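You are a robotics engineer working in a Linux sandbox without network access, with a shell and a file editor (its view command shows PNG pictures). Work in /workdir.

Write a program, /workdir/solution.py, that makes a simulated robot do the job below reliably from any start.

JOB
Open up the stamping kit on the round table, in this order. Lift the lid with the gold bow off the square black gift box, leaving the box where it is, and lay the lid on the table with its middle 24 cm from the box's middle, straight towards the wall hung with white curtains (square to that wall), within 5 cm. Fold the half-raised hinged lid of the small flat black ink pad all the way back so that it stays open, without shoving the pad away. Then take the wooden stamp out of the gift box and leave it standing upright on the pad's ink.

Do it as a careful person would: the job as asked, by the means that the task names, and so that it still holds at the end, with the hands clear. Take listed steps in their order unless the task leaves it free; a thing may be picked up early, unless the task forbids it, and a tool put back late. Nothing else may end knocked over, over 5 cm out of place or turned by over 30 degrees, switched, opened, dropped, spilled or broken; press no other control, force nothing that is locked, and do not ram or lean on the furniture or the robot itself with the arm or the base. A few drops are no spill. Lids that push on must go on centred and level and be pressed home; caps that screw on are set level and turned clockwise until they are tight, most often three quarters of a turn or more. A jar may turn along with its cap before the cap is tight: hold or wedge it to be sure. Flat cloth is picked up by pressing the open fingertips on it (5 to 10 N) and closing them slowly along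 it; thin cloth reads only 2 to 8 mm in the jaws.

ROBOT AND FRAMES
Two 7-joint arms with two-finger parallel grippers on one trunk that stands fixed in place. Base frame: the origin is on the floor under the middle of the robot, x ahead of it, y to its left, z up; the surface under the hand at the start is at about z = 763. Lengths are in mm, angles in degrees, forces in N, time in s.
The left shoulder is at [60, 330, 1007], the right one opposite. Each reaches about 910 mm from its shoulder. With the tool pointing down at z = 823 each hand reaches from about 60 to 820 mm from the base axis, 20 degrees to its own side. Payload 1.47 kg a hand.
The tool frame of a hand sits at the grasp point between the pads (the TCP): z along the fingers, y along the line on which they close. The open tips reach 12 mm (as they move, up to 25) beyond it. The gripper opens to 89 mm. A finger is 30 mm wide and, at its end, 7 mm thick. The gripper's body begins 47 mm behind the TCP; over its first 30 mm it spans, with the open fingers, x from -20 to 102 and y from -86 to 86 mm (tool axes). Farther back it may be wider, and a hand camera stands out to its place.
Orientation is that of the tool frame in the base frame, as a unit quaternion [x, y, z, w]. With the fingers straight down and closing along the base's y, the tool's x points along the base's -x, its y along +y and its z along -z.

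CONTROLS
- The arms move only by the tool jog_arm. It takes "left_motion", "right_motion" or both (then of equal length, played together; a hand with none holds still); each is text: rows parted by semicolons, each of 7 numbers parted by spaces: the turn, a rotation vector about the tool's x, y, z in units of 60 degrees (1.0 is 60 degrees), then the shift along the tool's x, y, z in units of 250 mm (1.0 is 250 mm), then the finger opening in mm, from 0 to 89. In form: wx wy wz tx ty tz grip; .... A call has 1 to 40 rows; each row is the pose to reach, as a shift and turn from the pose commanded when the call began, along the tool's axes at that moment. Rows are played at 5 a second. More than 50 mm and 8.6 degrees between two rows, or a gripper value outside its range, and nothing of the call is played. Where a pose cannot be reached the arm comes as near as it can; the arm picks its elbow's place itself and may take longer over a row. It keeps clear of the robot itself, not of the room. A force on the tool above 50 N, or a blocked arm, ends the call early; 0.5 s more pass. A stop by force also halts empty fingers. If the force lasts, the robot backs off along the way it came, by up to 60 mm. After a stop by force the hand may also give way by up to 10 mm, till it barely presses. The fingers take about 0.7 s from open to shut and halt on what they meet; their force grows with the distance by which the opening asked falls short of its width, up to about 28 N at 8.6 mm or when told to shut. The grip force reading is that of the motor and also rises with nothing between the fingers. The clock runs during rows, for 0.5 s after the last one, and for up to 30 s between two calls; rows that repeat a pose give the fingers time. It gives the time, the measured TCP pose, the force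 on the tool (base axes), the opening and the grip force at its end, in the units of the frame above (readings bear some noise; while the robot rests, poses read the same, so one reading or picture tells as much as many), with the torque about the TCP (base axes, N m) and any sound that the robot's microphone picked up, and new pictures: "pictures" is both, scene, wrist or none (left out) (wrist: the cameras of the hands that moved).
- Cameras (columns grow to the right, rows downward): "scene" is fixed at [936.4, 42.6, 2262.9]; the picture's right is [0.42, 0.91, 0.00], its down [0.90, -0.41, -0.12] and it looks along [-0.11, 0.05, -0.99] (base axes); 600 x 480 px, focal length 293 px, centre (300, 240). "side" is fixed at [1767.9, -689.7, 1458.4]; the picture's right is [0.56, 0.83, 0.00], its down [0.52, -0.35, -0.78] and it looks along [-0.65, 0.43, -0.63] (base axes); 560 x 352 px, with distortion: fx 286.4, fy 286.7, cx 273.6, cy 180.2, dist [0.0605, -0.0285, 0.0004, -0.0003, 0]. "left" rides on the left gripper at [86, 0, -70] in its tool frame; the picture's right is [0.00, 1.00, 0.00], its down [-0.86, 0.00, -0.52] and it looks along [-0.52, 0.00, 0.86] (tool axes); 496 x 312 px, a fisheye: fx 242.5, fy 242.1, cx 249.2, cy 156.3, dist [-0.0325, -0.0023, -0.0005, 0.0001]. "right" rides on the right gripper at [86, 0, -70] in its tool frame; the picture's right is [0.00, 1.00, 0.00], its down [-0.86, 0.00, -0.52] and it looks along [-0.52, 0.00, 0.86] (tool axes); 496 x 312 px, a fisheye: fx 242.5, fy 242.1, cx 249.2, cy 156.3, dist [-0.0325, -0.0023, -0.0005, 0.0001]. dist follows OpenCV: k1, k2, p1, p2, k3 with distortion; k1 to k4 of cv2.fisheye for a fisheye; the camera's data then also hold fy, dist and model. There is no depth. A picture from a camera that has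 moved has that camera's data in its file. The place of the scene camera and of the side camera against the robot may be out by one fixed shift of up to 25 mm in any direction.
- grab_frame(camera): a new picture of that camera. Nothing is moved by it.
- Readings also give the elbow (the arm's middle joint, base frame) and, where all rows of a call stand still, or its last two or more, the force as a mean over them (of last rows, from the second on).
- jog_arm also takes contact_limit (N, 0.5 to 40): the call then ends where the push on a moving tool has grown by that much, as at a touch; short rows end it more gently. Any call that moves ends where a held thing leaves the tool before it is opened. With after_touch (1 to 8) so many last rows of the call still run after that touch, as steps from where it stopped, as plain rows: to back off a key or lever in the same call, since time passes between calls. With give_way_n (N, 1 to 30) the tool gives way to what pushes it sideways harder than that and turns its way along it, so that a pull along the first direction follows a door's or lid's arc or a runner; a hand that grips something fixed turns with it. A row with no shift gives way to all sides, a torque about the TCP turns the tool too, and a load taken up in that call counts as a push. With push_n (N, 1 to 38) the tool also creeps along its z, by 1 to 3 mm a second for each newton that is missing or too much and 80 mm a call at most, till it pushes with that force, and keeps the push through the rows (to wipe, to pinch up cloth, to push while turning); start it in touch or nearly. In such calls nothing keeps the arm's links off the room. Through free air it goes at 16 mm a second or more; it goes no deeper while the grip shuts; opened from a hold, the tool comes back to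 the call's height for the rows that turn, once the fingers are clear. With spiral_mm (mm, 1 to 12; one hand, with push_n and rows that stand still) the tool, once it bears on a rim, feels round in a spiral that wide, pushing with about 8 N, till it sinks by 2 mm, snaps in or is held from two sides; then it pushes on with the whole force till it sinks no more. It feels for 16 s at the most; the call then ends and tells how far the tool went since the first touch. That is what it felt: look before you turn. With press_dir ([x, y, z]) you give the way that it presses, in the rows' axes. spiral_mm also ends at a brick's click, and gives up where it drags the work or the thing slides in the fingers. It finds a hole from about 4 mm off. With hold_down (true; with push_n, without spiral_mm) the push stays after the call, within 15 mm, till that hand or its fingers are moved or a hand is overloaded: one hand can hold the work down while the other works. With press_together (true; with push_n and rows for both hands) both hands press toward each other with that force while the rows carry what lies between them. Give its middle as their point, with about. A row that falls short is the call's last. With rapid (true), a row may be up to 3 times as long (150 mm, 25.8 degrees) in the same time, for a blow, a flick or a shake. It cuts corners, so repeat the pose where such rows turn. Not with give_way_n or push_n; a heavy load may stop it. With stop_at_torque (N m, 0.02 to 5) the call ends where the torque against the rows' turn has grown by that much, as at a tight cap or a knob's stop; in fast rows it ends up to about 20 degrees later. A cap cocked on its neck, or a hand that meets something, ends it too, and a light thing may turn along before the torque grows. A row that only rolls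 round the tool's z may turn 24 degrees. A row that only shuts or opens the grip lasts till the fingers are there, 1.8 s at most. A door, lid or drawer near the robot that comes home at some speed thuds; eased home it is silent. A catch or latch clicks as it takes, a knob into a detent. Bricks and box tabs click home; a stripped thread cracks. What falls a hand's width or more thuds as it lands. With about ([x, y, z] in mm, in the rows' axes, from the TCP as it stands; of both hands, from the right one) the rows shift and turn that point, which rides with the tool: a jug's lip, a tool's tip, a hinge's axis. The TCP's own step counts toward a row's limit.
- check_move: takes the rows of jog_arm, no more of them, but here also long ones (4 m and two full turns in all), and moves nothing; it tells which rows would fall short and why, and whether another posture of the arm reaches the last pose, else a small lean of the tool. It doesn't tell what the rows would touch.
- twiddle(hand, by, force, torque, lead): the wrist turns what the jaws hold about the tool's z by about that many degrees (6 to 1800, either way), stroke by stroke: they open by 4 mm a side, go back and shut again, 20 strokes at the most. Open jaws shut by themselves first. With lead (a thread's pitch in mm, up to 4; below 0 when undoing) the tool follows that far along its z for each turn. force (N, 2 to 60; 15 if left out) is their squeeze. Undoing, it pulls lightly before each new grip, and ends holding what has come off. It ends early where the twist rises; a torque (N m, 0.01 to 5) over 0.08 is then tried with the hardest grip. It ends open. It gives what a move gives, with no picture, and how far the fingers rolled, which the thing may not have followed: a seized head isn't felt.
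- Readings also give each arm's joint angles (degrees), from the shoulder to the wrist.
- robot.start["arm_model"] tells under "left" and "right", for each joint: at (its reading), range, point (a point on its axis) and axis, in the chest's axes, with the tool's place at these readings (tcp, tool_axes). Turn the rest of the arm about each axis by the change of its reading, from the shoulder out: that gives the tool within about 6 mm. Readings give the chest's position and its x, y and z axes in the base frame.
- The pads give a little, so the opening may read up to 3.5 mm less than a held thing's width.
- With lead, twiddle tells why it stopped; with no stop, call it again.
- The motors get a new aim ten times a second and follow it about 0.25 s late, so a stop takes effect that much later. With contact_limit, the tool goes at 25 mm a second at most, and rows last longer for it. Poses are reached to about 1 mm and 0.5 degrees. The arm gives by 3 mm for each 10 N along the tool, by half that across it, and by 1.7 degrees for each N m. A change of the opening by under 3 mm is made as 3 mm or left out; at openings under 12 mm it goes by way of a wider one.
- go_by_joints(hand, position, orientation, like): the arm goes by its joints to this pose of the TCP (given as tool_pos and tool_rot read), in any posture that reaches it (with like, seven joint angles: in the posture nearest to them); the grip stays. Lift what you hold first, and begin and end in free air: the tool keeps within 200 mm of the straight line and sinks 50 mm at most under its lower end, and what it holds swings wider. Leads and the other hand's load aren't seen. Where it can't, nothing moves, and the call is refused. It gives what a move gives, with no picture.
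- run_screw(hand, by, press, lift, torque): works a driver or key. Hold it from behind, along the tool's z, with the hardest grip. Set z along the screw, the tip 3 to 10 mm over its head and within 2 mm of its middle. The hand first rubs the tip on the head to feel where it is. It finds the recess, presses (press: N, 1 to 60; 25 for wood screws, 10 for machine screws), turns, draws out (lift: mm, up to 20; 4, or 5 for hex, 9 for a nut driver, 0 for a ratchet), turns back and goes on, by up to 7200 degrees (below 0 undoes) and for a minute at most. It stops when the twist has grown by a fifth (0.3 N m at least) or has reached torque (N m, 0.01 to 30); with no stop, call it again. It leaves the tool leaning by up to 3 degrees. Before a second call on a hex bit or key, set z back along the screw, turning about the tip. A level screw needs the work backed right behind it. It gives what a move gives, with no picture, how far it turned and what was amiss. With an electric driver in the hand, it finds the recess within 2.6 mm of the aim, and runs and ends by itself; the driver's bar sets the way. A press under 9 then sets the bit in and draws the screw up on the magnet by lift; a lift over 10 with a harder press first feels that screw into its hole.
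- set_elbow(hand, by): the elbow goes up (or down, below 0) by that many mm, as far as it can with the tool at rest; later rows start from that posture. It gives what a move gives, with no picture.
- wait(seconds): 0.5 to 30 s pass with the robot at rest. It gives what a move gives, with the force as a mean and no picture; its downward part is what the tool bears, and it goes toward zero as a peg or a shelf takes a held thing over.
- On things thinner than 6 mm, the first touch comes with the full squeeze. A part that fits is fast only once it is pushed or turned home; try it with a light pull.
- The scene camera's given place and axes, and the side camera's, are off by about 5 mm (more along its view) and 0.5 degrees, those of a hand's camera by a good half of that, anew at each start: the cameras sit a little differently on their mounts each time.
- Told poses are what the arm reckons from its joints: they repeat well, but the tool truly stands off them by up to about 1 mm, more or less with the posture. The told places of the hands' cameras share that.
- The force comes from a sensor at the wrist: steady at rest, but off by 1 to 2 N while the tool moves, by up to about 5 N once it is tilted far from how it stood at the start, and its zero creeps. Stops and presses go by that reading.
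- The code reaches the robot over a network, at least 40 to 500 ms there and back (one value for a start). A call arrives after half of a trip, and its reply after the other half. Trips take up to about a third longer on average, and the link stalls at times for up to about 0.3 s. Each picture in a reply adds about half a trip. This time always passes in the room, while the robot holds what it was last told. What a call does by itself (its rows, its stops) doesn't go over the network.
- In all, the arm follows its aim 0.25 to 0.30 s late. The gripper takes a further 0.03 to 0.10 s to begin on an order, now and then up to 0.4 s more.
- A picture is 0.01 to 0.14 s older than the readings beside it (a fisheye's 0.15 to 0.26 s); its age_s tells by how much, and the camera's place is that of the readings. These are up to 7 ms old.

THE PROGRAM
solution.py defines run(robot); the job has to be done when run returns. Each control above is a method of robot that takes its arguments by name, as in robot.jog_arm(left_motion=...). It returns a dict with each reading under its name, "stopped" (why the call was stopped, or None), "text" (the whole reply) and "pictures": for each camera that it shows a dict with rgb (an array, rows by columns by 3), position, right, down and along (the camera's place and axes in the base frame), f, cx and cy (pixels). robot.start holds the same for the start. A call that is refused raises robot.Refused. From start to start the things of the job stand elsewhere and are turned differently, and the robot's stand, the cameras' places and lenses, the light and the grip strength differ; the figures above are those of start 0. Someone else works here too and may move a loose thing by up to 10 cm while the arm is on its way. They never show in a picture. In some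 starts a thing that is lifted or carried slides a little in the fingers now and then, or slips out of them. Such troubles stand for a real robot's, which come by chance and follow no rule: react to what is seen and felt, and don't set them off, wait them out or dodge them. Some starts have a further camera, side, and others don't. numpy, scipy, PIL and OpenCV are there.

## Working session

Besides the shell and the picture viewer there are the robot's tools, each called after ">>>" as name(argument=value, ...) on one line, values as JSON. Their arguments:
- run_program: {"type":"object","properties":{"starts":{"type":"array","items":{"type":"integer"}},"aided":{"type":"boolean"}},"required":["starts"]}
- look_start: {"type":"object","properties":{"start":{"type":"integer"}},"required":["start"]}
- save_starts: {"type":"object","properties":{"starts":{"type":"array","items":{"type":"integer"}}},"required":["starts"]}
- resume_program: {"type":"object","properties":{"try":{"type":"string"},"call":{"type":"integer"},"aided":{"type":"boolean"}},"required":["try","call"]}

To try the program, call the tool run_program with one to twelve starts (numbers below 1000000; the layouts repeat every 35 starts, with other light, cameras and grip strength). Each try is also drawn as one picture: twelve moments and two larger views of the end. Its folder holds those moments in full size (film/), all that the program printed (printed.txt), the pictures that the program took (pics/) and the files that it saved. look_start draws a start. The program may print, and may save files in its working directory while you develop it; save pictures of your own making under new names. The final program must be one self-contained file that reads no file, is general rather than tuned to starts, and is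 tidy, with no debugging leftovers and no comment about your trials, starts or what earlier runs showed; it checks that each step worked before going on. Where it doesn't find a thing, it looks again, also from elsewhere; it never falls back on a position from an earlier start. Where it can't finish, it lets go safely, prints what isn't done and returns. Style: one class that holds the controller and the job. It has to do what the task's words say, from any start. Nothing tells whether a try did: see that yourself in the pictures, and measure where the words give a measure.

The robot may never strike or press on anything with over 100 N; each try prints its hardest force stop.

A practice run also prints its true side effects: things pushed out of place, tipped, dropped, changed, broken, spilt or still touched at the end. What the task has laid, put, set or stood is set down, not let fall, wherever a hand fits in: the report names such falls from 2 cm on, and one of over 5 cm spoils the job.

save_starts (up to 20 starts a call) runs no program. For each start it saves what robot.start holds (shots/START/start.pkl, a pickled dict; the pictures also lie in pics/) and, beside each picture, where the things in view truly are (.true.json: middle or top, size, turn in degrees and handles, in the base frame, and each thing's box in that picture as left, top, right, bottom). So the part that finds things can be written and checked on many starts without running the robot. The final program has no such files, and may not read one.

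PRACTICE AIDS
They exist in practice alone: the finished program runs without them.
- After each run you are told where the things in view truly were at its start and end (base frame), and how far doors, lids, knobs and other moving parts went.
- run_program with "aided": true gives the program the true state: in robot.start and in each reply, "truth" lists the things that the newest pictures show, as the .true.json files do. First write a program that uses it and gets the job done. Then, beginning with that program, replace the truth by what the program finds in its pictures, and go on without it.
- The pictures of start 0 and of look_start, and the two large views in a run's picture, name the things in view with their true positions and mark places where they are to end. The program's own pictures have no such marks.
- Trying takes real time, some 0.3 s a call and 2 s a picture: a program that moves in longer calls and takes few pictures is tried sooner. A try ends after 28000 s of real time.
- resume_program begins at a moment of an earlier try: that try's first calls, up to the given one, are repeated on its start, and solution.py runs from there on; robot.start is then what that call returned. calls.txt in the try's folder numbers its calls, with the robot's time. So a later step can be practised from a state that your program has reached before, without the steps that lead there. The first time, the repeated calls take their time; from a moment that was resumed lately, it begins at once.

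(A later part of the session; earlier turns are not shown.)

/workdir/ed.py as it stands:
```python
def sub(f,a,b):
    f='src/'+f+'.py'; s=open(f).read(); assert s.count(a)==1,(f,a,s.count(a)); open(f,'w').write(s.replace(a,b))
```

```bash
cd /workdir; ls; wc -l src/*; cat src/a_head.py src/a_init.py src/b_geo.py
```

```text
cam.py
core.py
e1.py
e2.py
ed.py
fcal.py
kin.py
lib0.py
mk.sh
mont.py
ov.py
pics
rect.py
runs
shots
solution.py
src
start0
summ.py
tr.py
v
vm.py
vt.py
   42 src/a_head.py
   14 src/a_init.py
  105 src/b_geo.py
  207 src/c_vis.py
  212 src/d_arm.py
   45 src/dev.py
  225 src/e_job.py
  850 total
"""Open the stamping kit: lay the gift box's lid aside, fold the ink pad open, stand the stamp on it.

Things are found by fitting their outlines to the hand cameras' pictures. A thing's state is
[x, y, z, yaw, pitch, roll, hinge] in the base frame (mm, degrees); poses are 4 x 4 matrices.
"""
import itertools

import cv2
import numpy as np
from scipy.optimize import minimize
from scipy.spatial.transform import Rotation

HANDS = ("left", "right")
X, Y, Z, YAW, PITCH, ROLL, HINGE = range(7)
UP = np.array([0.0, 0.0, 1.0])

# The workplace. The robot's stand faces the curtained wall across the table.
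TABLE = 763.0
TO_CURTAINS = np.array([1.0, 0.0])
WORK_AREA = [(x, y) for x in (400, 580, 760) for y in (-360, -180, 0, 180, 360)]
LOOKOUTS = [(520, -60), (520, 160), (560, -280), (680, -60), (700, 180), (400, -100)]

# The kit. The origin of the box and of the pad is the middle of the foot, that of the lid the
# middle of its top face, that of the stamp the middle of its knob. The pad's x points to its hinge.
BOX_HALF, BOX_HEIGHT, BOX_WALL, BOX_FLOOR = 65.5, 97.0, 3.0, 4.0
LID_HALF, LID_HEIGHT, LID_ON_BOX = 69.5, 28.0, 99.0
BOW_YAW, BOW_HEIGHT, BOW_WIDTH = 98.5, 24.0, 18.0
PAD_HALF, PAD_HINGE, PAD_LID, INK_HALF, INK_HEIGHT = (35.0, 54.0), (37.3, 0.0, 12.0), 72.5, (29.0, 48.0), 13.0
HALF_RAISED, FOLDED_BACK = 70.0, 178.0
STAMP_HALF, STAMP_BLOCK, KNOB_HEIGHT, KNOB_RADIUS = (31.0, 15.0), 18.0, 62.0, 15.0
LID_DISTANCE = 240.0
SURE, LIKELY = 0.86, 0.74

# The hands.
WIDE = 89.0
CRUISE = 975.0
ARM_SPAN, HAND_LENGTH, WRIST_OFFSET = 648.0, 247.0, 76.0


class StampingKit:
    """The controller of both arms and the job that they do."""

    def __init__(self, robot):
        self.robot = robot
        self.reading = dict(robot.start)
        self.commanded = {hand: self.measured(hand) for hand in HANDS}
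        self.opening = {hand: WIDE for hand in HANDS}
        self.arms = {hand: self.build_arm(robot.start, hand) for hand in HANDS}
        self.parked = set()
        self.holding = None
        self.shapes = self.build_shapes()
        self.hand_clouds = {}
        self.camera_shift = {hand: np.zeros(3) for hand in HANDS}
        self.always_dark = {}
        self.things = {}

    # ---------------------------------------------------------------- geometry

    @staticmethod
    def frame(position=(0, 0, 0), yaw=0.0, pitch=0.0, roll=0.0):
        """The pose at a position, turned about z, then its own y, then its own x."""
        cz, cy, cx = np.cos(np.radians([yaw, pitch, roll]))
        sz, sy, sx = np.sin(np.radians([yaw, pitch, roll]))
        return np.array([[cz * cy, cz * sy * sx - sz * cx, cz * sy * cx + sz * sx, position[0]],
                         [sz * cy, sz * sy * sx + cz * cx, sz * sy * cx - cz * sx, position[1]],
                         [-sy, cy * sx, cy * cx, position[2]],
                         [0.0, 0.0, 0.0, 1.0]])

    def tool(self, position, yaw, lean):
        """A tool pose with the camera on the side of yaw and the fingers leaning that way from straight down."""
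        return self.frame(position, yaw, -lean, 180.0)

    def pose_of(self, state):
        return self.frame(state[:3], *state[YAW:HINGE])

    def raised(self, pose, by):
        return self.frame(by * UP) @ pose

    def backed(self, pose, by):
        """The pose drawn back along the tool's own axis."""
        return pose @ self.frame(-by * UP)

    @staticmethod
    def apply(pose, points):
        return np.asarray(points, float) @ pose[:3, :3].T + pose[:3, 3]

    @staticmethod
    def gap(first, second):
        """The distance and the angle between two poses."""
        cosine = (np.trace(first[:3, :3].T @ second[:3, :3]) - 1) / 2
        return np.linalg.norm(first[:3, 3] - second[:3, 3]), np.degrees(np.arccos(np.clip(cosine, -1, 1)))

    @staticmethod
    def wrap(angle, period=360.0):
        return (angle + period / 2) % period - period / 2

    @staticmethod
    def cuboid(xs, ys, zs):
        return np.array(list(itertools.product(xs, ys, zs)), float)

    @staticmethod
    def tip(width):
        """How far the fingertips reach beyond the TCP at this opening."""
        return np.sqrt(55.0 ** 2 - (width / 2 - 9.0) ** 2) - 29.9

    def finger_parts(self, width, margin=0.0):
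        """The fingers' ends, their shanks and their knuckles, in the tool frame."""
        inner, end, m = width / 2, self.tip(width), margin
        boxes = [((-13.5 - m, 13.5 + m), (inner - m, inner + 6 + m), (end - 20, end + m)),
                 ((-14 - m, 14 + m), (inner - m, inner + 12 + m), (end - 55, end - 20 + m)),
                 ((-20 - m, 20 + m), (max(0, inner - 12), inner + 42 + m), (-80, end - 55 + m))]
        return [self.cuboid(*box) * (1, side, 1) for box in boxes for side in (-1, 1)]

    def build_shapes(self):
        """The convex parts of each thing, in its own frame."""
        def square(half, zs):
            return self.cuboid((-half, half), (-half, half), zs)

        def round_part(*rings):
            return np.array([(r * np.cos(a), r * np.sin(a), z) for r, z in rings for a in circle])

        circle = np.radians(np.arange(0, 360, 22.5))
        loop = np.array([(27 + 21 * np.cos(a), y, 12 + 11 * np.sin(a)) for a in circle for y in (-9, 9)])
        wall = self.cuboid((BOX_HALF - BOX_WALL, BOX_HALF), (-BOX_HALF, BOX_HALF), (0, BOX_HEIGHT))
        (long, short), (depth, length) = STAMP_HALF, PAD_HALF
        return {
            "lid": [square(LID_HALF, (-LID_HEIGHT, 0))],
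            "bow": [self.cuboid((-LID_HALF, LID_HALF), (-9, 9), (0, 0.5)), square(9, (0, 18))]
                   + [self.apply(self.frame(yaw=BOW_YAW + turn), loop) for turn in (0, 180)],
            "under lid": [square(BOX_HALF, (-LID_ON_BOX, 0))],
            "box": [square(BOX_HALF, (0, BOX_HEIGHT))],
            "opening": [square(BOX_HALF - 1, (BOX_HEIGHT,))],
            "shut box hull": [square(LID_HALF, (-LID_ON_BOX, BOW_HEIGHT))],
            "lid hull": [square(LID_HALF, (-LID_HEIGHT, 0)), self.cuboid((-17, 17), (-50, 50), (0, BOW_HEIGHT))],
            "stamp hull": [self.cuboid((-long, long), (-short, short), (-KNOB_HEIGHT, KNOB_RADIUS))],
            "box hull": [self.apply(self.frame(yaw=turn), wall) for turn in (0, 90, 180, 270)],
            "pad": [self.cuboid((-depth, depth), (-length, length), (0, PAD_HINGE[2]))],
            "pad lid": [self.cuboid((-PAD_LID, -2), (-length, length), (3, 10.5))],
            "stamp": [self.cuboid((-long, long), (-short, short), (-KNOB_HEIGHT, STAMP_BLOCK - KNOB_HEIGHT)),
                      round_part((8, STAMP_BLOCK - KNOB_HEIGHT), (7, 0)),
                      round_part(*[(KNOB_RADIUS * np.cos(a), 14 * np.sin(a))
                                   for a in np.radians([-70, -40, -13, 13, 40, 70])])],
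        }

    def layers(self, name, state):
        """A thing as (colour, parts) layers in the base frame; a later layer hides an earlier one."""
        pose = self.pose_of(state)

        def placed(shape, at=pose):
            return [self.apply(at, part) for part in self.shapes[shape]]

        if name == "shut box":
            return [("dark", placed("lid") + placed("under lid")), ("gold", placed("bow"))]
        if name == "lid":
            return [("dark", placed("lid")), ("gold", placed("bow"))]
        if name == "box":
            return [("dark", placed("box")), (None, placed("opening"))]
        if name == "pad":
            return [("dark", placed("pad") + placed("pad lid", pose @ self.frame(PAD_HINGE, pitch=state[HINGE])))]
        return [("wood", placed("stamp"))]
```

```bash
cd /workdir; cat src/c_vis.py
```

```text
    # ---------------------------------------------------------------- pictures

    @staticmethod
    def project(picture, points):
        """Where points of the base frame lie in a picture."""
        axes = np.array([picture["right"], picture["down"], picture["along"]])
        x, y, z = np.moveaxis((points - picture["position"]) @ axes.T, -1, 0)
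        k = picture.get("dist", np.zeros(5))
        if picture.get("model") == "fisheye":
            r = np.hypot(x, y) + 1e-9
            angle = np.minimum(np.arctan2(r, z), 1.6)
            scale = angle * np.polyval([*k[3::-1], 1], angle ** 2) / r
        else:
            z = np.maximum(z, 1.0)
            scale = np.polyval([k[1], k[0], 1], np.minimum((x ** 2 + y ** 2) / z ** 2, 2.0)) / z
        return np.stack([picture["cx"] - 0.5 + picture["f"] * scale * x,
                         picture["cy"] - 0.5 + picture.get("fy", picture["f"]) * scale * y], -1)

    @staticmethod
    def colours(rgb):
        """How black, golden and wooden each pixel is, judged against the white tablecloth."""
        def ramp(values, low, high):
            return np.clip((values - low) / (high - low), 0, 1)

        image = cv2.GaussianBlur(rgb.astype(np.float32), (0, 0), 0.6)
        floor = image.min(axis=2)
        low, high = np.percentile(floor, (70, 92))
        red, green, blue = np.moveaxis(image / np.median(image[(floor >= low) & (floor <= high)], axis=0), -1, 0)
        warm = ramp((red - blue) / (red + 0.12), 0.22, 0.42)
        yellow = ramp((green - blue) / np.maximum(red - blue, 0.02), 0.52, 0.64)
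        light = np.minimum((red + green + blue) / 3, 1.0)
        light += 2.0 * (light - cv2.GaussianBlur(light, (0, 0), 3.0))  # edges tell black from shade
        return {"dark": ramp(light, 0.62, 0.36) * (1 - warm), "gold": warm * yellow, "wood": warm * (1 - yellow)}

    def prepare(self, camera, raw):
        """A picture with its colour maps and the mask of what in it is not the robot's own hand."""
        picture = dict(raw, maps=self.colours(raw["rgb"]), position=np.array(raw["position"], float))
        seen = np.ones(raw["rgb"].shape[:2], np.uint8)
        if camera in HANDS:
            pose, width = self.measured(camera), self.reading[camera + "_width"]
            rows, columns = np.indices(seen.shape)
            seen[(np.hypot(columns - raw["cx"], rows - raw["cy"]) > 0.97 * raw["f"]) | (rows > 0.9 * len(seen))] = 0
            if width > WIDE - 2:
                self.calibrate(camera, picture, pose, width, seen * (rows < 0.8 * len(seen)))
            picture["position"] += pose[:3, :3] @ self.camera_shift[camera]
            for part in self.finger_parts(width, 2.0):
                pixels = self.project(picture, self.apply(pose, part))
                cv2.fillConvexPoly(seen, cv2.convexHull(np.int32(pixels)), 0)
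        picture["seen"] = seen.astype(np.float32)
        return picture

    def calibrate(self, hand, picture, pose, width, seen):
        """Find how a hand's camera really sits, from where it shows the open fingers."""
        always_dark = np.minimum(self.always_dark.get(hand, 1.0), picture["maps"]["dark"])
        self.always_dark[hand] = always_dark
        view = self.view(dict(picture, maps={"dark": always_dark}, seen=np.float32(seen)), pose[:3, 3], 85.0, 0.5)
        fingers = self.finger_parts(width)[:4]

        def mismatch(shift):
            return -self.score(view, [("dark", [self.apply(pose, part - shift) for part in fingers])])

        shift = self.descend(mismatch, self.camera_shift[hand], np.full(3, 2.0))
        if np.linalg.norm(shift) < 12:
            self.camera_shift[hand] = shift

    def snap(self, camera):
        return self.prepare(camera, self.note(self.robot.grab_frame(camera=camera))["pictures"][camera])

    def view(self, picture, centre, reach, scale, hidden=()):
        """The part of a picture round a point, free of distortion, at scale mm a pixel; hidden parts are left out."""
        eye = picture["position"]
        distance = np.linalg.norm(centre - eye)
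        along = (centre - eye) / distance
        down = np.cross(along, picture["right"])
        down /= np.linalg.norm(down)
        view = {"eye": eye, "axes": np.array([np.cross(down, along), down, along]),
                "f": distance / scale, "half": int(reach / scale), "scale": scale}
        span = np.arange(-view["half"], view["half"] + 1)
        pixels = np.float32(self.project(picture, eye + self.rays(view, *np.meshgrid(span, span))).clip(-9, 9999))
        seen = cv2.remap(picture["seen"], pixels, None, cv2.INTER_LINEAR)
        view["size"] = seen.shape
        if hidden:
            seen[self.grown(view, self.drawn(view, [(None, hidden)]), 5.0)] = 0
        view["seen"] = seen
        view["maps"] = {colour: cv2.remap(values, pixels, None, cv2.INTER_LINEAR) * seen
                        for colour, values in picture["maps"].items()}
        view["votes"] = {colour: 2 * values - seen for colour, values in view["maps"].items()}
        return view

    @staticmethod
    def rays(view, columns, rows):
        """The lines of sight through a view's pixels, counted from its middle."""
        return np.stack(np.broadcast_arrays(columns, rows, view["f"]), -1) @ view["axes"]

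    @staticmethod
    def drawn(view, layers):
        """A picture of the view's size in which each pixel holds the number of the layer that covers it."""
        canvas = np.zeros(view["size"], np.uint8)
        for number, (_, parts) in enumerate(layers, 1):
            for part in parts:
                local = (part - view["eye"]) @ view["axes"].T
                if local[:, 2].min() > 5:
                    pixels = np.clip(local[:, :2] / local[:, 2:] * view["f"] + view["half"], -2000, 2000)
                    cv2.fillConvexPoly(canvas, cv2.convexHull(np.int32(16 * pixels)), number, shift=4)
        return canvas

    @staticmethod
    def grown(view, canvas, by):
        return cv2.distanceTransform(np.uint8(canvas == 0), cv2.DIST_L2, 3) * view["scale"] <= by

    def score(self, view, layers):
        """The area in mm^2 on which the layers have the colour seen, less that on which they have not."""
        canvas, total = self.drawn(view, layers), 0.0
        for number, (colour, _) in enumerate(layers, 1):
            if colour:
                mask = cv2.compare(canvas, number, cv2.CMP_EQ)
                total += cv2.mean(view["votes"][colour], mask)[0] * cv2.countNonZero(mask)
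        return total * view["scale"] ** 2

    def quality(self, view, layers):
        """The overlap (0 to 1) of the layers with what is seen there; less if much of them is out of sight."""
        canvas = self.drawn(view, layers)
        around = self.grown(view, canvas, 14.0) & (canvas == 0)
        matched = visible = area = stray = 0.0
        for number, (colour, _) in enumerate(layers, 1):
            if colour:
                mask = canvas == number
                matched += view["maps"][colour][mask].sum()
                stray += view["maps"][colour][around].sum()
                visible += view["seen"][mask].sum()
                area += mask.sum()
        return matched / (max(visible, 0.55 * area, 1.0) + stray)

    @staticmethod
    def descend(cost, start, steps, rounds=2):
        """Minimise a cost over those numbers that have a step."""
        best, free = np.array(start, float), np.flatnonzero(steps)

        def moved(by):
            trial = best.copy()
            trial[free] += by * np.asarray(steps)[free]
            return trial

        for turn in range(rounds):
            simplex = np.vstack([np.zeros(len(free)), np.eye(len(free)) * (-0.7) ** turn])
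            options = {"initial_simplex": simplex, "xatol": 0.06, "fatol": np.inf, "maxfev": 60 * len(free)}
            best = moved(minimize(lambda by: cost(moved(by)), simplex[0], method="Nelder-Mead", options=options).x)
        return best

    # ---------------------------------------------------------------- finding things

    def middle(self, name, state):
        points = np.vstack(self.layers(name, state)[0][1])
        return (points.min(axis=0) + points.max(axis=0)) / 2

    def clutter(self, name):
        """The parts of the other known things that may hide this one or be taken for it."""
        others = {"stamp": (), "box": ("lid", "pad")}.get(name, ("shut box", "box", "lid", "pad", "stamp"))
        return [part for other in others if other != name and other in self.things
                for part in self.layers(other, self.things[other])[0][1]]

    def refine(self, name, picture, state, steps):
        """The state near the given one that fits a picture best, and the quality of that fit."""
        reach, scale = (70.0, 0.6) if name == "stamp" else (150.0, 1.2)
        view = self.view(picture, self.middle(name, state), reach, scale, self.clutter(name))
        state = self.descend(lambda trial: -self.score(view, self.layers(name, trial)), state, steps)
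        return state, self.quality(view, self.layers(name, state))

    def sightings(self, name, picture, guesses):
        """Slide each guess over the picture, up to 130 mm, to where it matches best; as (match, state)."""
        size, scale = (55.0, 2.0) if name == "stamp" else (130.0, 4.0)
        centre = self.middle(name, guesses[0])
        view = self.view(picture, centre, size + 130.0, scale, self.clutter(name))
        if view["seen"].mean() < 0.05:
            return []
        small = dict(view, half=int(size / scale), size=(2 * int(size / scale) + 1,) * 2)
        found = []
        for guess in guesses:
            layers = self.layers(name, guess)
            canvas = self.drawn(small, layers)
            around = np.float32(self.grown(small, canvas, 14.0) & (canvas == 0))
            match = sum(cv2.matchTemplate(view["votes"][colour], np.float32(canvas == number), cv2.TM_CCORR)
                        - cv2.matchTemplate(view["maps"][colour], around, cv2.TM_CCORR)
                        for number, (colour, _) in enumerate(layers, 1) if colour)
            _, best, _, at = cv2.minMaxLoc(match)
            ray = self.rays(view, *(np.array(at) - view["half"] + small["half"]))
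            if best > 0 and canvas.any() and ray[2] < 0:
                state = guess.copy()
                state[:2] += (view["eye"] + ray * (centre[2] - view["eye"][2]) / ray[2] - centre)[:2]
                found.append((best / np.count_nonzero(canvas), state))
        return found

    def search(self, name, picture, places, kinds, steps):
        """The best fit of a thing near any of the places, in any turn of any of its kinds of state."""
        period = {"pad": 360, "box": 90}.get(name, 180)
        found = []
        for place in places:
            guesses = [np.r_[place[:2], kind[Z], kind[YAW] + turn, kind[PITCH:]]
                       for kind in kinds for turn in range(0, period, 15)]
            found += self.sightings(name, picture, guesses)
        tried, best = [], (None, 0.0)
        for _, state in sorted(found, key=lambda item: -item[0]):
            if len(tried) < 5 and all(np.abs(self.wrap(state - other)).max() > 20 for other in tried):
                tried.append(state)
                best = max(best, self.refine(name, picture, state, steps), key=lambda fit: fit[1])
        return best
```

```bash
cd /workdir; cat src/d_arm.py
```

```text
    # ---------------------------------------------------------------- the arms' model

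    @staticmethod
    def build_arm(start, hand):
        model, chest, origin = start["arm_model"][hand], np.array(start["chest axes"]), start["chest position"]
        tool, axes = np.eye(4), np.array(model["axis"]) @ chest
        tool[:3, :3], tool[:3, 3] = (np.array(model["tool_axes"]) @ chest).T, np.array(model["tcp"]) @ chest + origin
        return {"at": np.array(model["at"]), "range": np.array(model["range"]), "tool": tool,
                "points": np.array(model["point"]) @ chest + origin,
                "axes": axes / np.linalg.norm(axes, axis=1, keepdims=True)}

    def forward(self, hand, joints):
        """The tool's pose at these joint angles, with a point on and the direction of each joint's axis."""
        arm, chain, points, axes = self.arms[hand], np.eye(4), [], []
        turns = Rotation.from_rotvec(arm["axes"] * (joints - arm["at"])[:, None], degrees=True).as_matrix()
        for point, axis, turn in zip(arm["points"], arm["axes"], turns):
            points.append(self.apply(chain, point))
            axes.append(chain[:3, :3] @ axis)
            link = np.eye(4)
            link[:3, :3], link[:3, 3] = turn, point - turn @ point
            chain = chain @ link
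        return chain @ arm["tool"], np.array(points), np.array(axes)

    def posture(self, hand, pose):
        """Joint angles that reach a pose with the elbow up."""
        arm = self.arms[hand]
        side = arm["axes"][0][2]
        joints = np.array([side * self.bearing(hand, pose[:3, 3]), 10, 0, 100, 0, 70, -side * self.wrist(hand, pose)[1]])
        for _ in range(80):
            reached, points, axes = self.forward(hand, joints)
            turn = Rotation.from_matrix(pose[:3, :3] @ reached[:3, :3].T).as_rotvec()
            jacobian = np.vstack([np.cross(axes, reached[:3, 3] - points).T, 200 * axes.T])
            inverse = jacobian.T @ np.linalg.inv(jacobian @ jacobian.T + 25 * np.eye(6))
            step = inverse @ np.r_[pose[:3, 3] - reached[:3, 3], 200 * turn]
            step -= (np.eye(7) - inverse @ jacobian)[:, 2] * np.radians(joints[2]) / 2
            joints += np.degrees(step) * min(1.0, 0.3 / (np.abs(step).max() + 1e-9))
            joints = np.clip(joints, arm["range"][:, 0] + 3, arm["range"][:, 1] - 3)
        return joints

    def bearing(self, hand, position):
        """The direction from a hand's shoulder to a place."""
        dx, dy = position[:2] - self.arms[hand]["points"][0][:2]
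        return np.degrees(np.arctan2(dy, dx))

    def wrist(self, hand, pose):
        """How much reach a pose leaves the arm, and how far it twists the last joint from its middle."""
        x, y, z = (self.arms[hand]["points"][0] - pose[:3, 3]) @ pose[:3, :3]
        return ARM_SPAN - np.hypot(np.hypot(x, y) - WRIST_OFFSET, z + HAND_LENGTH), np.degrees(np.arctan2(y, -x))

    def hand_cloud(self, width):
        """Points that fill the hand, its camera and its wrist, in the tool frame."""
        if width not in self.hand_clouds:
            body = [self.cuboid((20, 102), (-40, 40), (-100, -47)), self.cuboid((-38, 38), (-55, 55), (-150, -77)),
                    self.cuboid((-45, 45), (-45, 45), (-230, -150))]
            self.hand_clouds[width] = np.vstack([
                self.cuboid(*[np.linspace(low, high, 2 + int((high - low) / pitch))
                              for low, high in zip(part.min(axis=0), part.max(axis=0))])
                for parts, pitch in ((self.finger_parts(width), 10), (body, 18)) for part in parts])
        return self.hand_clouds[width]

    def obstacles(self, *but):
        """The known things as cuboids, but for the named ones."""
        found = []
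        for name, state in self.things.items():
            if name in but:
                continue
            if name == "pad":
                found += self.layers(name, state)[0][1]
            else:
                found += [self.apply(self.pose_of(state), part) for part in self.shapes[name + " hull"]]
        return found

    @staticmethod
    def clearance(points, obstacles):
        """The least distance from the points to any of the cuboids; below zero inside one."""
        least = np.inf
        for corners in obstacles:
            edges = corners[[4, 2, 1]] - corners[0]
            lengths = np.linalg.norm(edges, axis=1)
            outside = np.abs((points - corners.mean(axis=0)) @ (edges.T / lengths)) - lengths / 2
            least = min(least, (np.linalg.norm(outside.clip(0), axis=1) + outside.max(axis=1).clip(None, 0)).min())
        return least

    def strain(self, hand, poses):
        """The cost of a run of poses in reach and in twist of the wrist; infinite if the arm cannot follow it."""
        slack, twist = np.array([self.wrist(hand, pose) for pose in poses]).T
        twist = np.abs(np.unwrap(twist, period=360)).max()
        if slack.min() < 12 or twist > 150:
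            return np.inf
        return max(0, 50 - slack.min()) + 0.03 * twist + 0.3 * max(0, twist - 115)

    def crowding(self, poses, width, obstacles):
        """The cost of the hand's coming near to things or the table; infinite if it might touch."""
        cloud = self.hand_cloud(width)
        room = min(self.clearance(self.apply(pose, cloud), obstacles) for pose in poses)
        body = min(self.apply(pose, cloud[cloud[:, 2] < -30])[:, 2].min() for pose in poses) - TABLE
        return np.inf if min(room, body) < 6 else 1.5 * max(0, 25 - min(room, body))

    def choose(self, stances, plan, width, obstacles):
        """The easiest of the stances (hand, yaw, lean, ...); plan gives the poses that each leads to."""
        options = []
        for stance in stances:
            hand, poses = stance[0], plan(*stance[1:])
            start = self.stand_off(poses[0])
            change = 0.02 * self.gap(self.commanded[hand], start)[1] + 3 * (hand in self.parked)
            options.append((self.strain(hand, [start, *poses]) + 0.4 * abs(stance[2]) + change, stance, poses))
        best, chosen = np.inf, None
        for cost, stance, poses in sorted(options, key=lambda option: option[0]):
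            if cost >= best:
                break
            cost += self.crowding([self.backed(poses[0], 40), *poses], width, obstacles)
            if cost < best:
                best, chosen = cost, stance
        if chosen is None:
            raise RuntimeError("no hand can get there safely")
        return chosen

    # ---------------------------------------------------------------- moving

    def note(self, reply):
        self.reading.update(reply)
        return reply

    def measured(self, hand):
        pose = self.frame(self.reading[hand + "_tool_pos"])
        pose[:3, :3] = Rotation.from_quat(self.reading[hand + "_tool_rot"]).as_matrix()
        return pose

    def between(self, start, end, share):
        turn = Rotation.from_matrix(start[:3, :3].T @ end[:3, :3]).as_rotvec()
        pose = self.frame(start[:3, 3] + share * (end[:3, 3] - start[:3, 3]))
        pose[:3, :3] = start[:3, :3] @ Rotation.from_rotvec(share * turn).as_matrix()
        return pose

    def jog(self, hand, poses, step=35.0, opening=None, touch=None):
        """Take the tool through the poses, step mm a row; True if a touch or a lost load stopped it early."""
        self.parked.discard(hand)
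        if opening is not None:
            self.opening[hand] = opening
        rows, last = [], self.commanded[hand]
        for pose in poses:
            distance, angle = self.gap(last, pose)
            count = int(max(distance / step, angle / min(7.5, 2 + step / 5))) + 1
            rows += [self.between(last, pose, (row + 1) / count) for row in range(count)]
            last = pose
        rows.append(last)
        options = {"contact_limit": touch} if touch else {}
        for part in np.array_split(np.array(rows), len(rows) // 24 + 1):
            text = ";".join(" ".join("%.5f" % value for value in (
                *Rotation.from_matrix(row[:3, :3]).as_rotvec(degrees=True) / 60, *row[:3, 3] / 250, self.opening[hand]))
                for row in np.linalg.inv(self.commanded[hand]) @ part)
            reply = self.note(self.robot.jog_arm(**{hand + "_motion": text}, pictures="none", **options))
            distance, angle = self.gap(self.measured(hand), part[-1])
            arrived = not reply["stopped"] and distance < 6 and angle < 4
            self.commanded[hand] = part[-1] if arrived else self.measured(hand)
            if reply["stopped"]:
                return True
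            if not arrived:
                raise RuntimeError("the %s hand fell short of its aim" % hand)
        return False

    def move(self, hand, poses, **options):
        """Jog where nothing should stop the hand."""
        if self.jog(hand, poses, **options):
            raise RuntimeError("the %s hand was stopped: %s" % (hand, self.reading["stopped"]))

    def set_fingers(self, hand, opening):
        self.jog(hand, [self.commanded[hand]] * 2, opening=opening)
        return self.reading[hand + "_width"]

    def stand_off(self, pose, height=CRUISE):
        """The pose drawn back along the tool's axis until it is at least that high."""
        return self.backed(pose, max(0.0, height - pose[2, 3]) / max(-pose[2, 2], 0.5))

    def rise(self, hand):
        if self.commanded[hand][2, 3] < CRUISE - 15:
            self.move(hand, [self.stand_off(self.commanded[hand])])

    def fly(self, hand, pose):
        """Bring an empty hand to a pose above the things."""
        distance, angle = self.gap(self.commanded[hand], pose)
        if distance < 150 and angle < 40 and self.strain(hand, [self.commanded[hand], pose]) < np.inf:
            self.rise(hand)
            self.move(hand, [pose])
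            return
        self.rise(hand)
        self.parked.discard(hand)
        joints = self.posture(hand, pose)
        try:
            self.note(self.robot.go_by_joints(hand=hand, position=pose[:3, 3].tolist(), like=joints.tolist(),
                                              orientation=Rotation.from_matrix(pose[:3, :3]).as_quat().tolist()))
            self.commanded[hand] = self.measured(hand)
        except self.robot.Refused:
            way = [self.forward(hand, at)[0] for at in np.linspace(self.reading[hand + "_joint angles"], joints, 12)]
            self.move(hand, [self.raised(at, max(0.0, CRUISE - at[2, 3])) for at in way[1:]])
        if self.gap(self.commanded[hand], pose)[0] > 8:
            raise RuntimeError("the %s hand did not get to its place" % hand)

    def park(self, hand):
        """Put a hand out of the way, in front of its shoulder."""
        if hand not in self.parked:
            x, y, z = self.arms[hand]["points"][0]
            self.fly(hand, self.tool((x + 300, 1.3 * y, z + 40), 0.0, 0.0))
            self.parked.add(hand)

    def travel(self, hand, pose):
        """Bring an open hand to a pose above the things, with the other one out of its way."""
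        self.park(HANDS[hand == "left"])
        self.fly(hand, pose)
        if self.opening[hand] != WIDE:
            self.set_fingers(hand, WIDE)
```

```bash
cd /workdir; cat src/e_job.py src/dev.py mk.sh ed.py tr.py vt.py vm.py mont.py
```

```text
    # ---------------------------------------------------------------- keeping track of things

    def kinds(self, name):
        """The ways in which a thing may rest, as states, and the first steps by which a fit varies it."""
        def state(z, pitch=0.0, roll=0.0, hinge=0.0):
            return np.array([0.0, 0.0, TABLE + z, 0.0, pitch, roll, hinge])

        flat = np.array([4.0, 4.0, 0.0, 4.0, 0.0, 0.0, 0.0])
        if name == "pad":
            return [state(0, hinge=self.things["pad"][HINGE] if "pad" in self.things else HALF_RAISED)], flat
        if name == "stamp":
            return [state(KNOB_HEIGHT + (INK_HEIGHT if self.stamp_moved else BOX_FLOOR))], flat
        return [state({"shut box": LID_ON_BOX, "lid": LID_HEIGHT, "box": 0.0}[name])], flat

    def spot(self, name, picture):
        """Fit a known thing anew in a picture, where it was or within a hand's width; True if it is there."""
        kinds, steps = self.kinds(name)
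        state, quality = self.refine(name, picture, self.things[name], steps)
        if quality < SURE:
            state, quality = max((state, quality), self.search(name, picture, [self.things[name]], kinds, steps),
                                 key=lambda fit: fit[1])
        if quality >= LIKELY:
            self.keep(name, state)
        return quality >= LIKELY

    def keep(self, name, state):
        """Note a thing's state. The two halves of the open pad look alike: its ink is the nearer one."""
        if name == "pad" and name in self.things and state[HINGE] > 150:
            if abs(self.wrap(state[YAW] - self.things[name][YAW])) > 90:
                state[:2] = self.apply(self.pose_of(state), (2 * PAD_HINGE[0], 0, 0))[:2]
                state[YAW] += 180
        self.things[name] = state

    def find(self, name, pictures, enough=LIKELY):
        """Search the whole of the work area in the pictures; True if the thing is found."""
        kinds, steps = self.kinds(name)
        best = (None, 0.0)
        for picture in pictures:
            best = max(best, self.search(name, picture, WORK_AREA, kinds, steps), key=lambda fit: fit[1])
            if best[1] >= SURE:
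                break
        if best[1] >= enough:
            self.keep(name, best[0])
        return best[1] >= enough

    def survey(self, name):
        """Look for a thing from one place after another."""
        for x, y in LOOKOUTS:
            hand = "left" if y > 0 else "right"
            self.travel(hand, self.tool((x, y, CRUISE + 70), 0.0, 20.0))
            if self.find(name, [self.snap(hand)]):
                return
        for hand in HANDS:
            self.park(hand)
        if not self.find(name, (self.snap(camera) for camera in self.robot.start["pictures"] if camera not in HANDS)):
            raise RuntimeError("the %s is nowhere to be seen" % name)

    def line_up(self, name, stances, plan, width, *touched):
        """Bring a hand over a thing, looking until the thing stays where it is; gives the hand and its poses."""
        for _ in range(6):
            if name not in self.things:
                self.survey(name)
            stance = self.choose(stances, plan, width, self.obstacles(name, *touched))
            hand, expected = stance[0], plan(*stance[1:])[0]
            self.travel(hand, self.stand_off(expected))
            if not self.spot(name, self.snap(hand)):
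                self.survey(name)
                continue
            poses = plan(*stance[1:])
            distance, angle = self.gap(expected, poses[0])
            if distance < 15 and angle < 10:
                return hand, poses
        raise RuntimeError("the %s does not stay in sight" % name)

    # ---------------------------------------------------------------- taking and setting down

    def grasp(self, hand, name, pose, opening, width):
        """Come down on a thing and shut the fingers; they have to meet something of about that width."""
        self.move(hand, [self.backed(pose, 55)], opening=opening)
        self.move(hand, [pose], step=6.0, touch=4.0)
        self.set_fingers(hand, width + 12)
        self.holding = hand
        if abs(self.set_fingers(hand, 0.0) - width) > 7:
            raise RuntimeError("the fingers missed the %s" % name)

    def carry(self, hand, poses, step=14.0):
        self.move(hand, poses, step=step)
        if self.reading[hand + "_width"] < 8:
            raise RuntimeError("the load has slipped out")

    def set_down(self, hand, pose):
        """Lower the load until it rests, near the pose, and let go of it."""
        if not self.jog(hand, [self.raised(pose, 6)], step=4.0, touch=3.0):
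            if not self.jog(hand, [self.raised(pose, -14)], step=1.2, touch=2.5):
                raise RuntimeError("the load met nothing to rest on")
        self.let_go(hand)

    def let_go(self, hand):
        self.set_fingers(hand, min(WIDE, self.reading[hand + "_width"] + 24))
        self.holding = None
        self.move(hand, [self.backed(self.commanded[hand], 45)], step=12.0)

    def swing(self, start, end, turn):
        """Poses along the level way from one pose to the place of another, turning about the vertical."""
        way = []
        for share in np.linspace(0, 1, 5):
            pose = self.frame(yaw=share * turn) @ start
            pose[:3, 3] = start[:3, 3] + share * (end[:3, 3] - start[:3, 3])
            way.append(pose)
        return way

    def transfer(self, grip, state, goal, turn, height):
        """The tool's poses from a grip on a thing, over things at the thing's given height, to its goal."""
        end = self.frame(goal, turn) @ self.frame(-state[:3]) @ grip
        return [grip, *self.swing(self.raised(grip, height - state[Z]), self.raised(end, height - goal[2]), turn), end]

    # ---------------------------------------------------------------- the lid

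    def lid_goal(self):
        box = self.things.get("box", self.things.get("shut box"))
        return np.r_[box[:2] + LID_DISTANCE * TO_CURTAINS, TABLE + LID_HEIGHT]

    def lay_lid(self):
        name = "lid" if "box" in self.things else "shut box"

        def plan(yaw, lean, turn):
            lid = self.things[name]
            low_corner = self.tip(BOW_WIDTH) * np.cos(np.radians(lean)) + 13.5 * np.sin(np.radians(lean))
            grip = self.tool(lid[:3] + 18 * UP, lid[YAW] + BOW_YAW + yaw, lean)
            grip = self.backed(grip, (low_corner + 3.5 - 18) / np.cos(np.radians(lean)))
            square = turn - self.wrap(lid[YAW], 90)
            return self.transfer(grip, lid, self.lid_goal(), square, TABLE + BOX_HEIGHT + LID_HEIGHT + 14)

        stances = list(itertools.product(HANDS, (0, 180), range(0, 41, 5), (0, -90, 90)))
        hand, poses = self.line_up(name, stances, plan, 50.0)
        self.grasp(hand, "bow", poses[0], 50.0, BOW_WIDTH)
        if name == "shut box":
            self.things["lid"] = self.things.pop(name)
            self.things["box"] = self.things["lid"] - np.eye(7)[Z] * LID_ON_BOX
        self.carry(hand, poses[1:2], step=5.0)
        self.carry(hand, [*poses[2:-1], self.raised(poses[-1], 25)])
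        self.set_down(hand, poses[-1])
        moved = self.commanded[hand] @ self.frame(45 * UP) @ np.linalg.inv(poses[0]) @ self.pose_of(self.things["lid"])
        self.things["lid"] = np.r_[moved[:2, 3], TABLE + LID_HEIGHT, np.degrees(np.arctan2(moved[1, 0], moved[0, 0])), 0, 0, 0]
        self.travel(hand, self.stand_off(self.commanded[hand]))
        picture = self.snap(hand)
        print("lid", self.spot("lid", picture), self.spot("box", picture))

    # ---------------------------------------------------------------- the pad

    def fold_pad(self):
        def plan(yaw, lean, offset):
            pad = self.things["pad"]
            hinge = self.pose_of(pad) @ self.frame(PAD_HINGE)
            turned = self.tool((0, 0, 0), pad[YAW] + yaw, lean)
            corners = self.apply(turned, self.cuboid((-13.5, 13.5), (-6, 6), (self.tip(0),)))
            leading = corners.mean(axis=0) + hinge[:3, 0] * ((corners - corners.mean(axis=0)) @ hinge[:3, 0]).max()
            angles = np.radians(np.linspace(pad[HINGE] - 20, pad[HINGE] + 58, 8))
            radii = np.maximum(58.0, 55.0 / np.sin(angles) * (angles < np.pi / 2))
            arc = np.stack([-radii * np.cos(angles), np.full(8, offset), radii * np.sin(angles)], 1)
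            return [self.frame(point - leading) @ turned for point in self.apply(hinge, arc)]

        stances = list(itertools.product(HANDS, range(0, 360, 30), range(0, 41, 10), (0, -25, 25)))
        hand, poses = self.line_up("pad", stances, plan, 0.0)
        self.move(hand, [self.backed(poses[0], 35)], opening=0.0)
        self.move(hand, poses[:1], step=6.0, touch=4.0)
        self.jog(hand, poses[1:], step=5.0, touch=4.0)
        self.things["pad"][HINGE] = FOLDED_BACK
        self.travel(hand, self.stand_off(self.commanded[hand]))
        print("pad", self.spot("pad", self.snap(hand)))

    # ---------------------------------------------------------------- the stamp

    def stand_stamp(self):
        if "stamp" not in self.things:
            self.things["stamp"] = self.things["box"] + np.eye(7)[Z] * (BOX_FLOOR + KNOB_HEIGHT)

        def plan(yaw, lean, flip):
            stamp, pad = self.things["stamp"], self.things["pad"]
            grip = self.backed(self.tool(stamp[:3], stamp[YAW] + yaw, lean), 5)
            turn = self.wrap(pad[YAW] + 90 - stamp[YAW] + flip)
            goal = np.r_[pad[:2], TABLE + INK_HEIGHT + KNOB_HEIGHT]
            return self.transfer(grip, stamp, goal, turn, TABLE + BOX_HEIGHT + KNOB_HEIGHT + 14)

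        stances = list(itertools.product(HANDS, range(0, 360, 15), range(0, 36, 5), (0, 180)))
        hand, poses = self.line_up("stamp", stances, plan, 56.0, "pad")
        self.grasp(hand, "stamp", poses[0], 56.0, 2 * KNOB_RADIUS)
        self.snap(hand)
        self.stamp_moved = True
        self.carry(hand, poses[1:2], step=10.0)
        self.snap(hand)
        self.carry(hand, poses[2:-1])
        self.snap(hand)
        self.carry(hand, [self.raised(poses[-1], 30)])
        self.snap(hand)
        self.set_down(hand, poses[-1])
        self.things["stamp"] = np.r_[self.things["pad"][:2], TABLE + INK_HEIGHT + KNOB_HEIGHT, self.things["pad"][YAW] + 90, 0, 0, 0]
        self.travel(hand, self.stand_off(self.commanded[hand]))
        picture = self.snap(hand)
        print("stamp", self.spot("stamp", picture), self.spot("pad", picture))

    # ---------------------------------------------------------------- the job

    def run(self):
        self.stamp_moved = False
        pictures = [self.prepare(camera, raw) for camera, raw in sorted(
            self.robot.start["pictures"].items(), key=lambda item: item[0] not in HANDS) if camera != "side"]
        for name in ("shut box", "pad"):
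            self.find(name, pictures)
        try:
            self.lay_lid()
            self.fold_pad()
            self.stand_stamp()
        except RuntimeError as trouble:
            print("TROUBLE", trouble)
            for hand in HANDS:
                self.snap(hand)
                self.rise(hand)
                self.snap(hand)
        for hand in HANDS:
            self.park(hand)


def run(robot):
    StampingKit(robot).run()


import json as _json, pickle as _pickle, time as _time
np.set_printoptions(precision=1, suppress=True, linewidth=200)
class Dev(StampingKit):
    n = 0
    truth = {}
    log = []
    def note(self, reply):
        for t in reply.get("truth") or []:
            self.truth[t["name"] + ("_top" if "top" in t else "")] = t
        if reply.get("stopped"):
            print("    [%.0fs] stopped:" % reply["t"], reply["stopped"][:110], [reply.get(h + "_tool_pos") for h in HANDS], [reply.get(h + "_width") for h in HANDS])
        for line in reply.get("text", "").split("\n"):
            if "sound" in line or "reach" in line or "heard" in line:
                print("    [%.0fs]" % reply.get("t", -1), line[:200])
        return super().note(reply)
    def prepare(self, camera, raw):
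        picture = super().prepare(camera, raw)
        self.n += 1
        picture["n"] = self.n
        keep = {k: v for k, v in self.reading.items() if k.endswith(("_tool_pos", "_tool_rot", "_width")) or k == "t"}
        now = {t["name"] + ("_top" if "top" in t else ""): t for t in self.reading.get("truth") or []}
        _pickle.dump({"camera": camera, "raw": raw, "reading": keep, "truth": now, "things": {k: v.copy() for k, v in self.things.items()}}, open("shot%03d.pkl" % self.n, "wb"))
        return picture
    def spot(self, name, picture):
        found = super().spot(name, picture)
        t = self.truth.get({"shut box": "box lid", "lid": "box lid", "box": "gift box", "pad": "ink pad", "stamp": "rubber stamp"}[name], {})
        v = self.view(picture, self.middle(name, self.things[name]), 150., 1., self.clutter(name))
        print("  [%.0fs] #%d spot" % (self.reading["t"], picture["n"]), name, found, self.things[name], "q%.2f" % self.quality(v, self.layers(name, self.things[name])), "truth", t.get("centre"), t.get("yaw"), t.get("tilt"), self.truth.get("ink pad lid", {}).get("now") if name == "pad" else "")
        return found
    def choose(self, *a):
        t0 = _time.process_time(); stance = super().choose(*a)
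        print("  stance", stance, "%.1fs" % (_time.process_time() - t0))
        return stance
    def survey(self, name):
        print("  SURVEY", name)
        return super().survey(name)
    def set_fingers(self, hand, opening):
        w = super().set_fingers(hand, opening)
        if opening == 0: print("  grip", hand, w)
        return w
def run(robot):
    d = Dev(robot); d.note(robot.start); d.run()
    print("end", d.things, "cpu %.0f" % _time.process_time())
cd /workdir; cat src/a_head.py src/a_init.py src/b_geo.py src/c_vis.py src/d_arm.py src/e_job.py > core.py
if [ "$1" = final ]; then cp core.py solution.py; else cat core.py src/dev.py > solution.py; fi
python3 -c "import solution"
def sub(f,a,b):
    f='src/'+f+'.py'; s=open(f).read(); assert s.count(a)==1,(f,a,s.count(a)); open(f,'w').write(s.replace(a,b))
import glob, json, pickle, numpy as np
def truth(i):
    T={}
    for f in glob.glob(f'shots/{i}/pics/*.true.json'):
        for t in json.load(open(f))['things']: T[t['name']+('_top' if 'top' in t else '')]=t
    return T
def padpose(T):
    l=T['ink pad lid']; ax=np.array(l['axis'][:2]); ax/=np.linalg.norm(ax); u=np.array([ax[1],-ax[0]])
    if 'ink pad' in T:
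        y=np.radians(T['ink pad']['yaw']+90); u=np.array([np.cos(y),np.sin(y)])
        c=(np.array(T['ink pad']['centre'][:2])+np.array(l['pivot'][:2])-37.3*u)/2
    else: c=np.array(l['pivot'][:2])-37.3*u
    return c,u
import sys, time, pickle, numpy as np, cv2
src=''.join(open(f'src/{n}.py').read() for n in ('a_head','b_geo','c_vis'))
src+='''
    def __init__(self,start):
        self.reading=dict(start); self.shapes=self.build_shapes(); self.things={}; self.always_dark={}; self.camera_shift={h:np.zeros(3) for h in HANDS}
    def measured(self,hand):
        pose=self.frame(self.reading[hand+'_tool_pos']); pose[:3,:3]=Rotation.from_quat(self.reading[hand+'_tool_rot']).as_matrix(); return pose
'''
exec(src)
from tr import *
np.set_printoptions(precision=1,suppress=True,linewidth=200)
if __name__=='__main__':
  sh=[]
  for i in range(35):
    s=pickle.load(open(f'shots/{i}/start.pkl','rb')); k=StampingKit(s); T=truth(i); c,u=padpose(T); t0=time.time()
    P={cam:k.prepare(cam,s['pictures'][cam]) for cam in ('left','right','scene')}
    sh+=list(k.camera_shift.values())
    print(i,k.camera_shift['left'],k.camera_shift['right'])
    for name,kind,tr,per in (('shut box',np.array([0,0,862,0,0,0,0.]),[*T['box lid']['centre'][:2],0],180),('pad',np.array([0,0,763,0,0,0,70.]),[*c,np.degrees(np.arctan2(u[1],u[0]))],360)):
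        out=[];fits=[]
        for cam in P:
            st,q=k.search(name,P[cam],WORK_AREA,[kind],[4,4,0,4,0,0,0]); fits.append((q,st))
            out.append('%s %s q%.2f'%(cam,None if st is None else np.r_[st[:2]-tr[:2],k.wrap(st[3]-tr[2],per)],q))
        k.things[name]=max(fits,key=lambda f:f[0])[1]
        print('    ',name,' | '.join(out),'%.1fs'%(time.time()-t0))
  print(np.mean(sh,0),np.median(sh,0),np.std(sh,0))
from vt import *
from mont import mont
def show(k,P,things,S=1.0):
    im=P['rgb'][...,::-1].copy(); m=P['maps']
    mm=np.uint8(255*np.stack([m['dark'],m['gold'],m['wood']],-1)); mm[P['seen']==0]//=3; mm[P['seen']==0]+=50
    out=[]
    for a in (im,mm):
        a=cv2.resize(a,None,fx=S,fy=S,interpolation=cv2.INTER_CUBIC)
        for name,st in things.items():
            if st is None: continue
            for col,parts in k.layers(name,st):
                for part in parts:
                    pts=np.vstack([np.linspace(p,q,6) for p in part for q in part]) if len(part)<=8 else part
                    uv=k.project(P,pts)*S+(S-1)/2
                    cv2.polylines(a,[cv2.convexHull(np.int32(uv*16))],True,(255,255,255) if a is not im and len(out) else (0,255,0),1,cv2.LINE_AA,4)
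        out.append(a)
    return out
if __name__=='__main__':
    ims=[]
    for i,cam in ((0,'left'),(20,'left'),(28,'left'),(24,'left'),(21,'right'),(9,'scene')):
        s=pickle.load(open(f'shots/{i}/start.pkl','rb')); k=StampingKit(s); T=truth(i); c,u=padpose(T)
        P=k.prepare(cam,s['pictures'][cam])
        ims+=[a[:312,:496] if cam=='scene' else a for a in show(k,P,{'shut box':np.array([*T['box lid']['centre'][:2],862,0,0,0,0]),'pad':np.array([*c,763,np.degrees(np.arctan2(u[1],u[0])),0,0,70])})]
    mont(ims,'v/a.png',4)
import sys, cv2, numpy as np
def mont(files, out, cols=3, scale=1.0, labels=None, crop=None):
    ims=[]
    for i,f in enumerate(files):
        im=cv2.imread(f) if isinstance(f,str) else f
        if crop: im=im[crop[1]:crop[3],crop[0]:crop[2]]
        im=cv2.resize(im,None,fx=scale,fy=scale,interpolation=cv2.INTER_CUBIC if scale>1 else cv2.INTER_AREA)
        cv2.putText(im,str(labels[i]) if labels else (f if isinstance(f,str) else str(i)),(3,14),0,0.45,(0,0,255),1)
        ims.append(im)
    h=max(i.shape[0] for i in ims); w=max(i.shape[1] for i in ims)
    rows=(len(ims)+cols-1)//cols
    M=np.zeros((rows*h,cols*w,3),np.uint8)
    for k,im in enumerate(ims):
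        M[k//cols*h:k//cols*h+im.shape[0],k%cols*w:k%cols*w+im.shape[1]]=im
    cv2.imwrite(out,M)
if __name__=='__main__':
    mont(sys.argv[4:],sys.argv[1],int(sys.argv[2]),float(sys.argv[3]))
```

```bash
cd /workdir; python3 -c "
from ed import sub
sub('d_arm','70, -side * self.wrist','70, side * self.wrist')
"; sh mk.sh; ls runs; nproc
```

```text
002_start1
004_start0
005_start0
2
```

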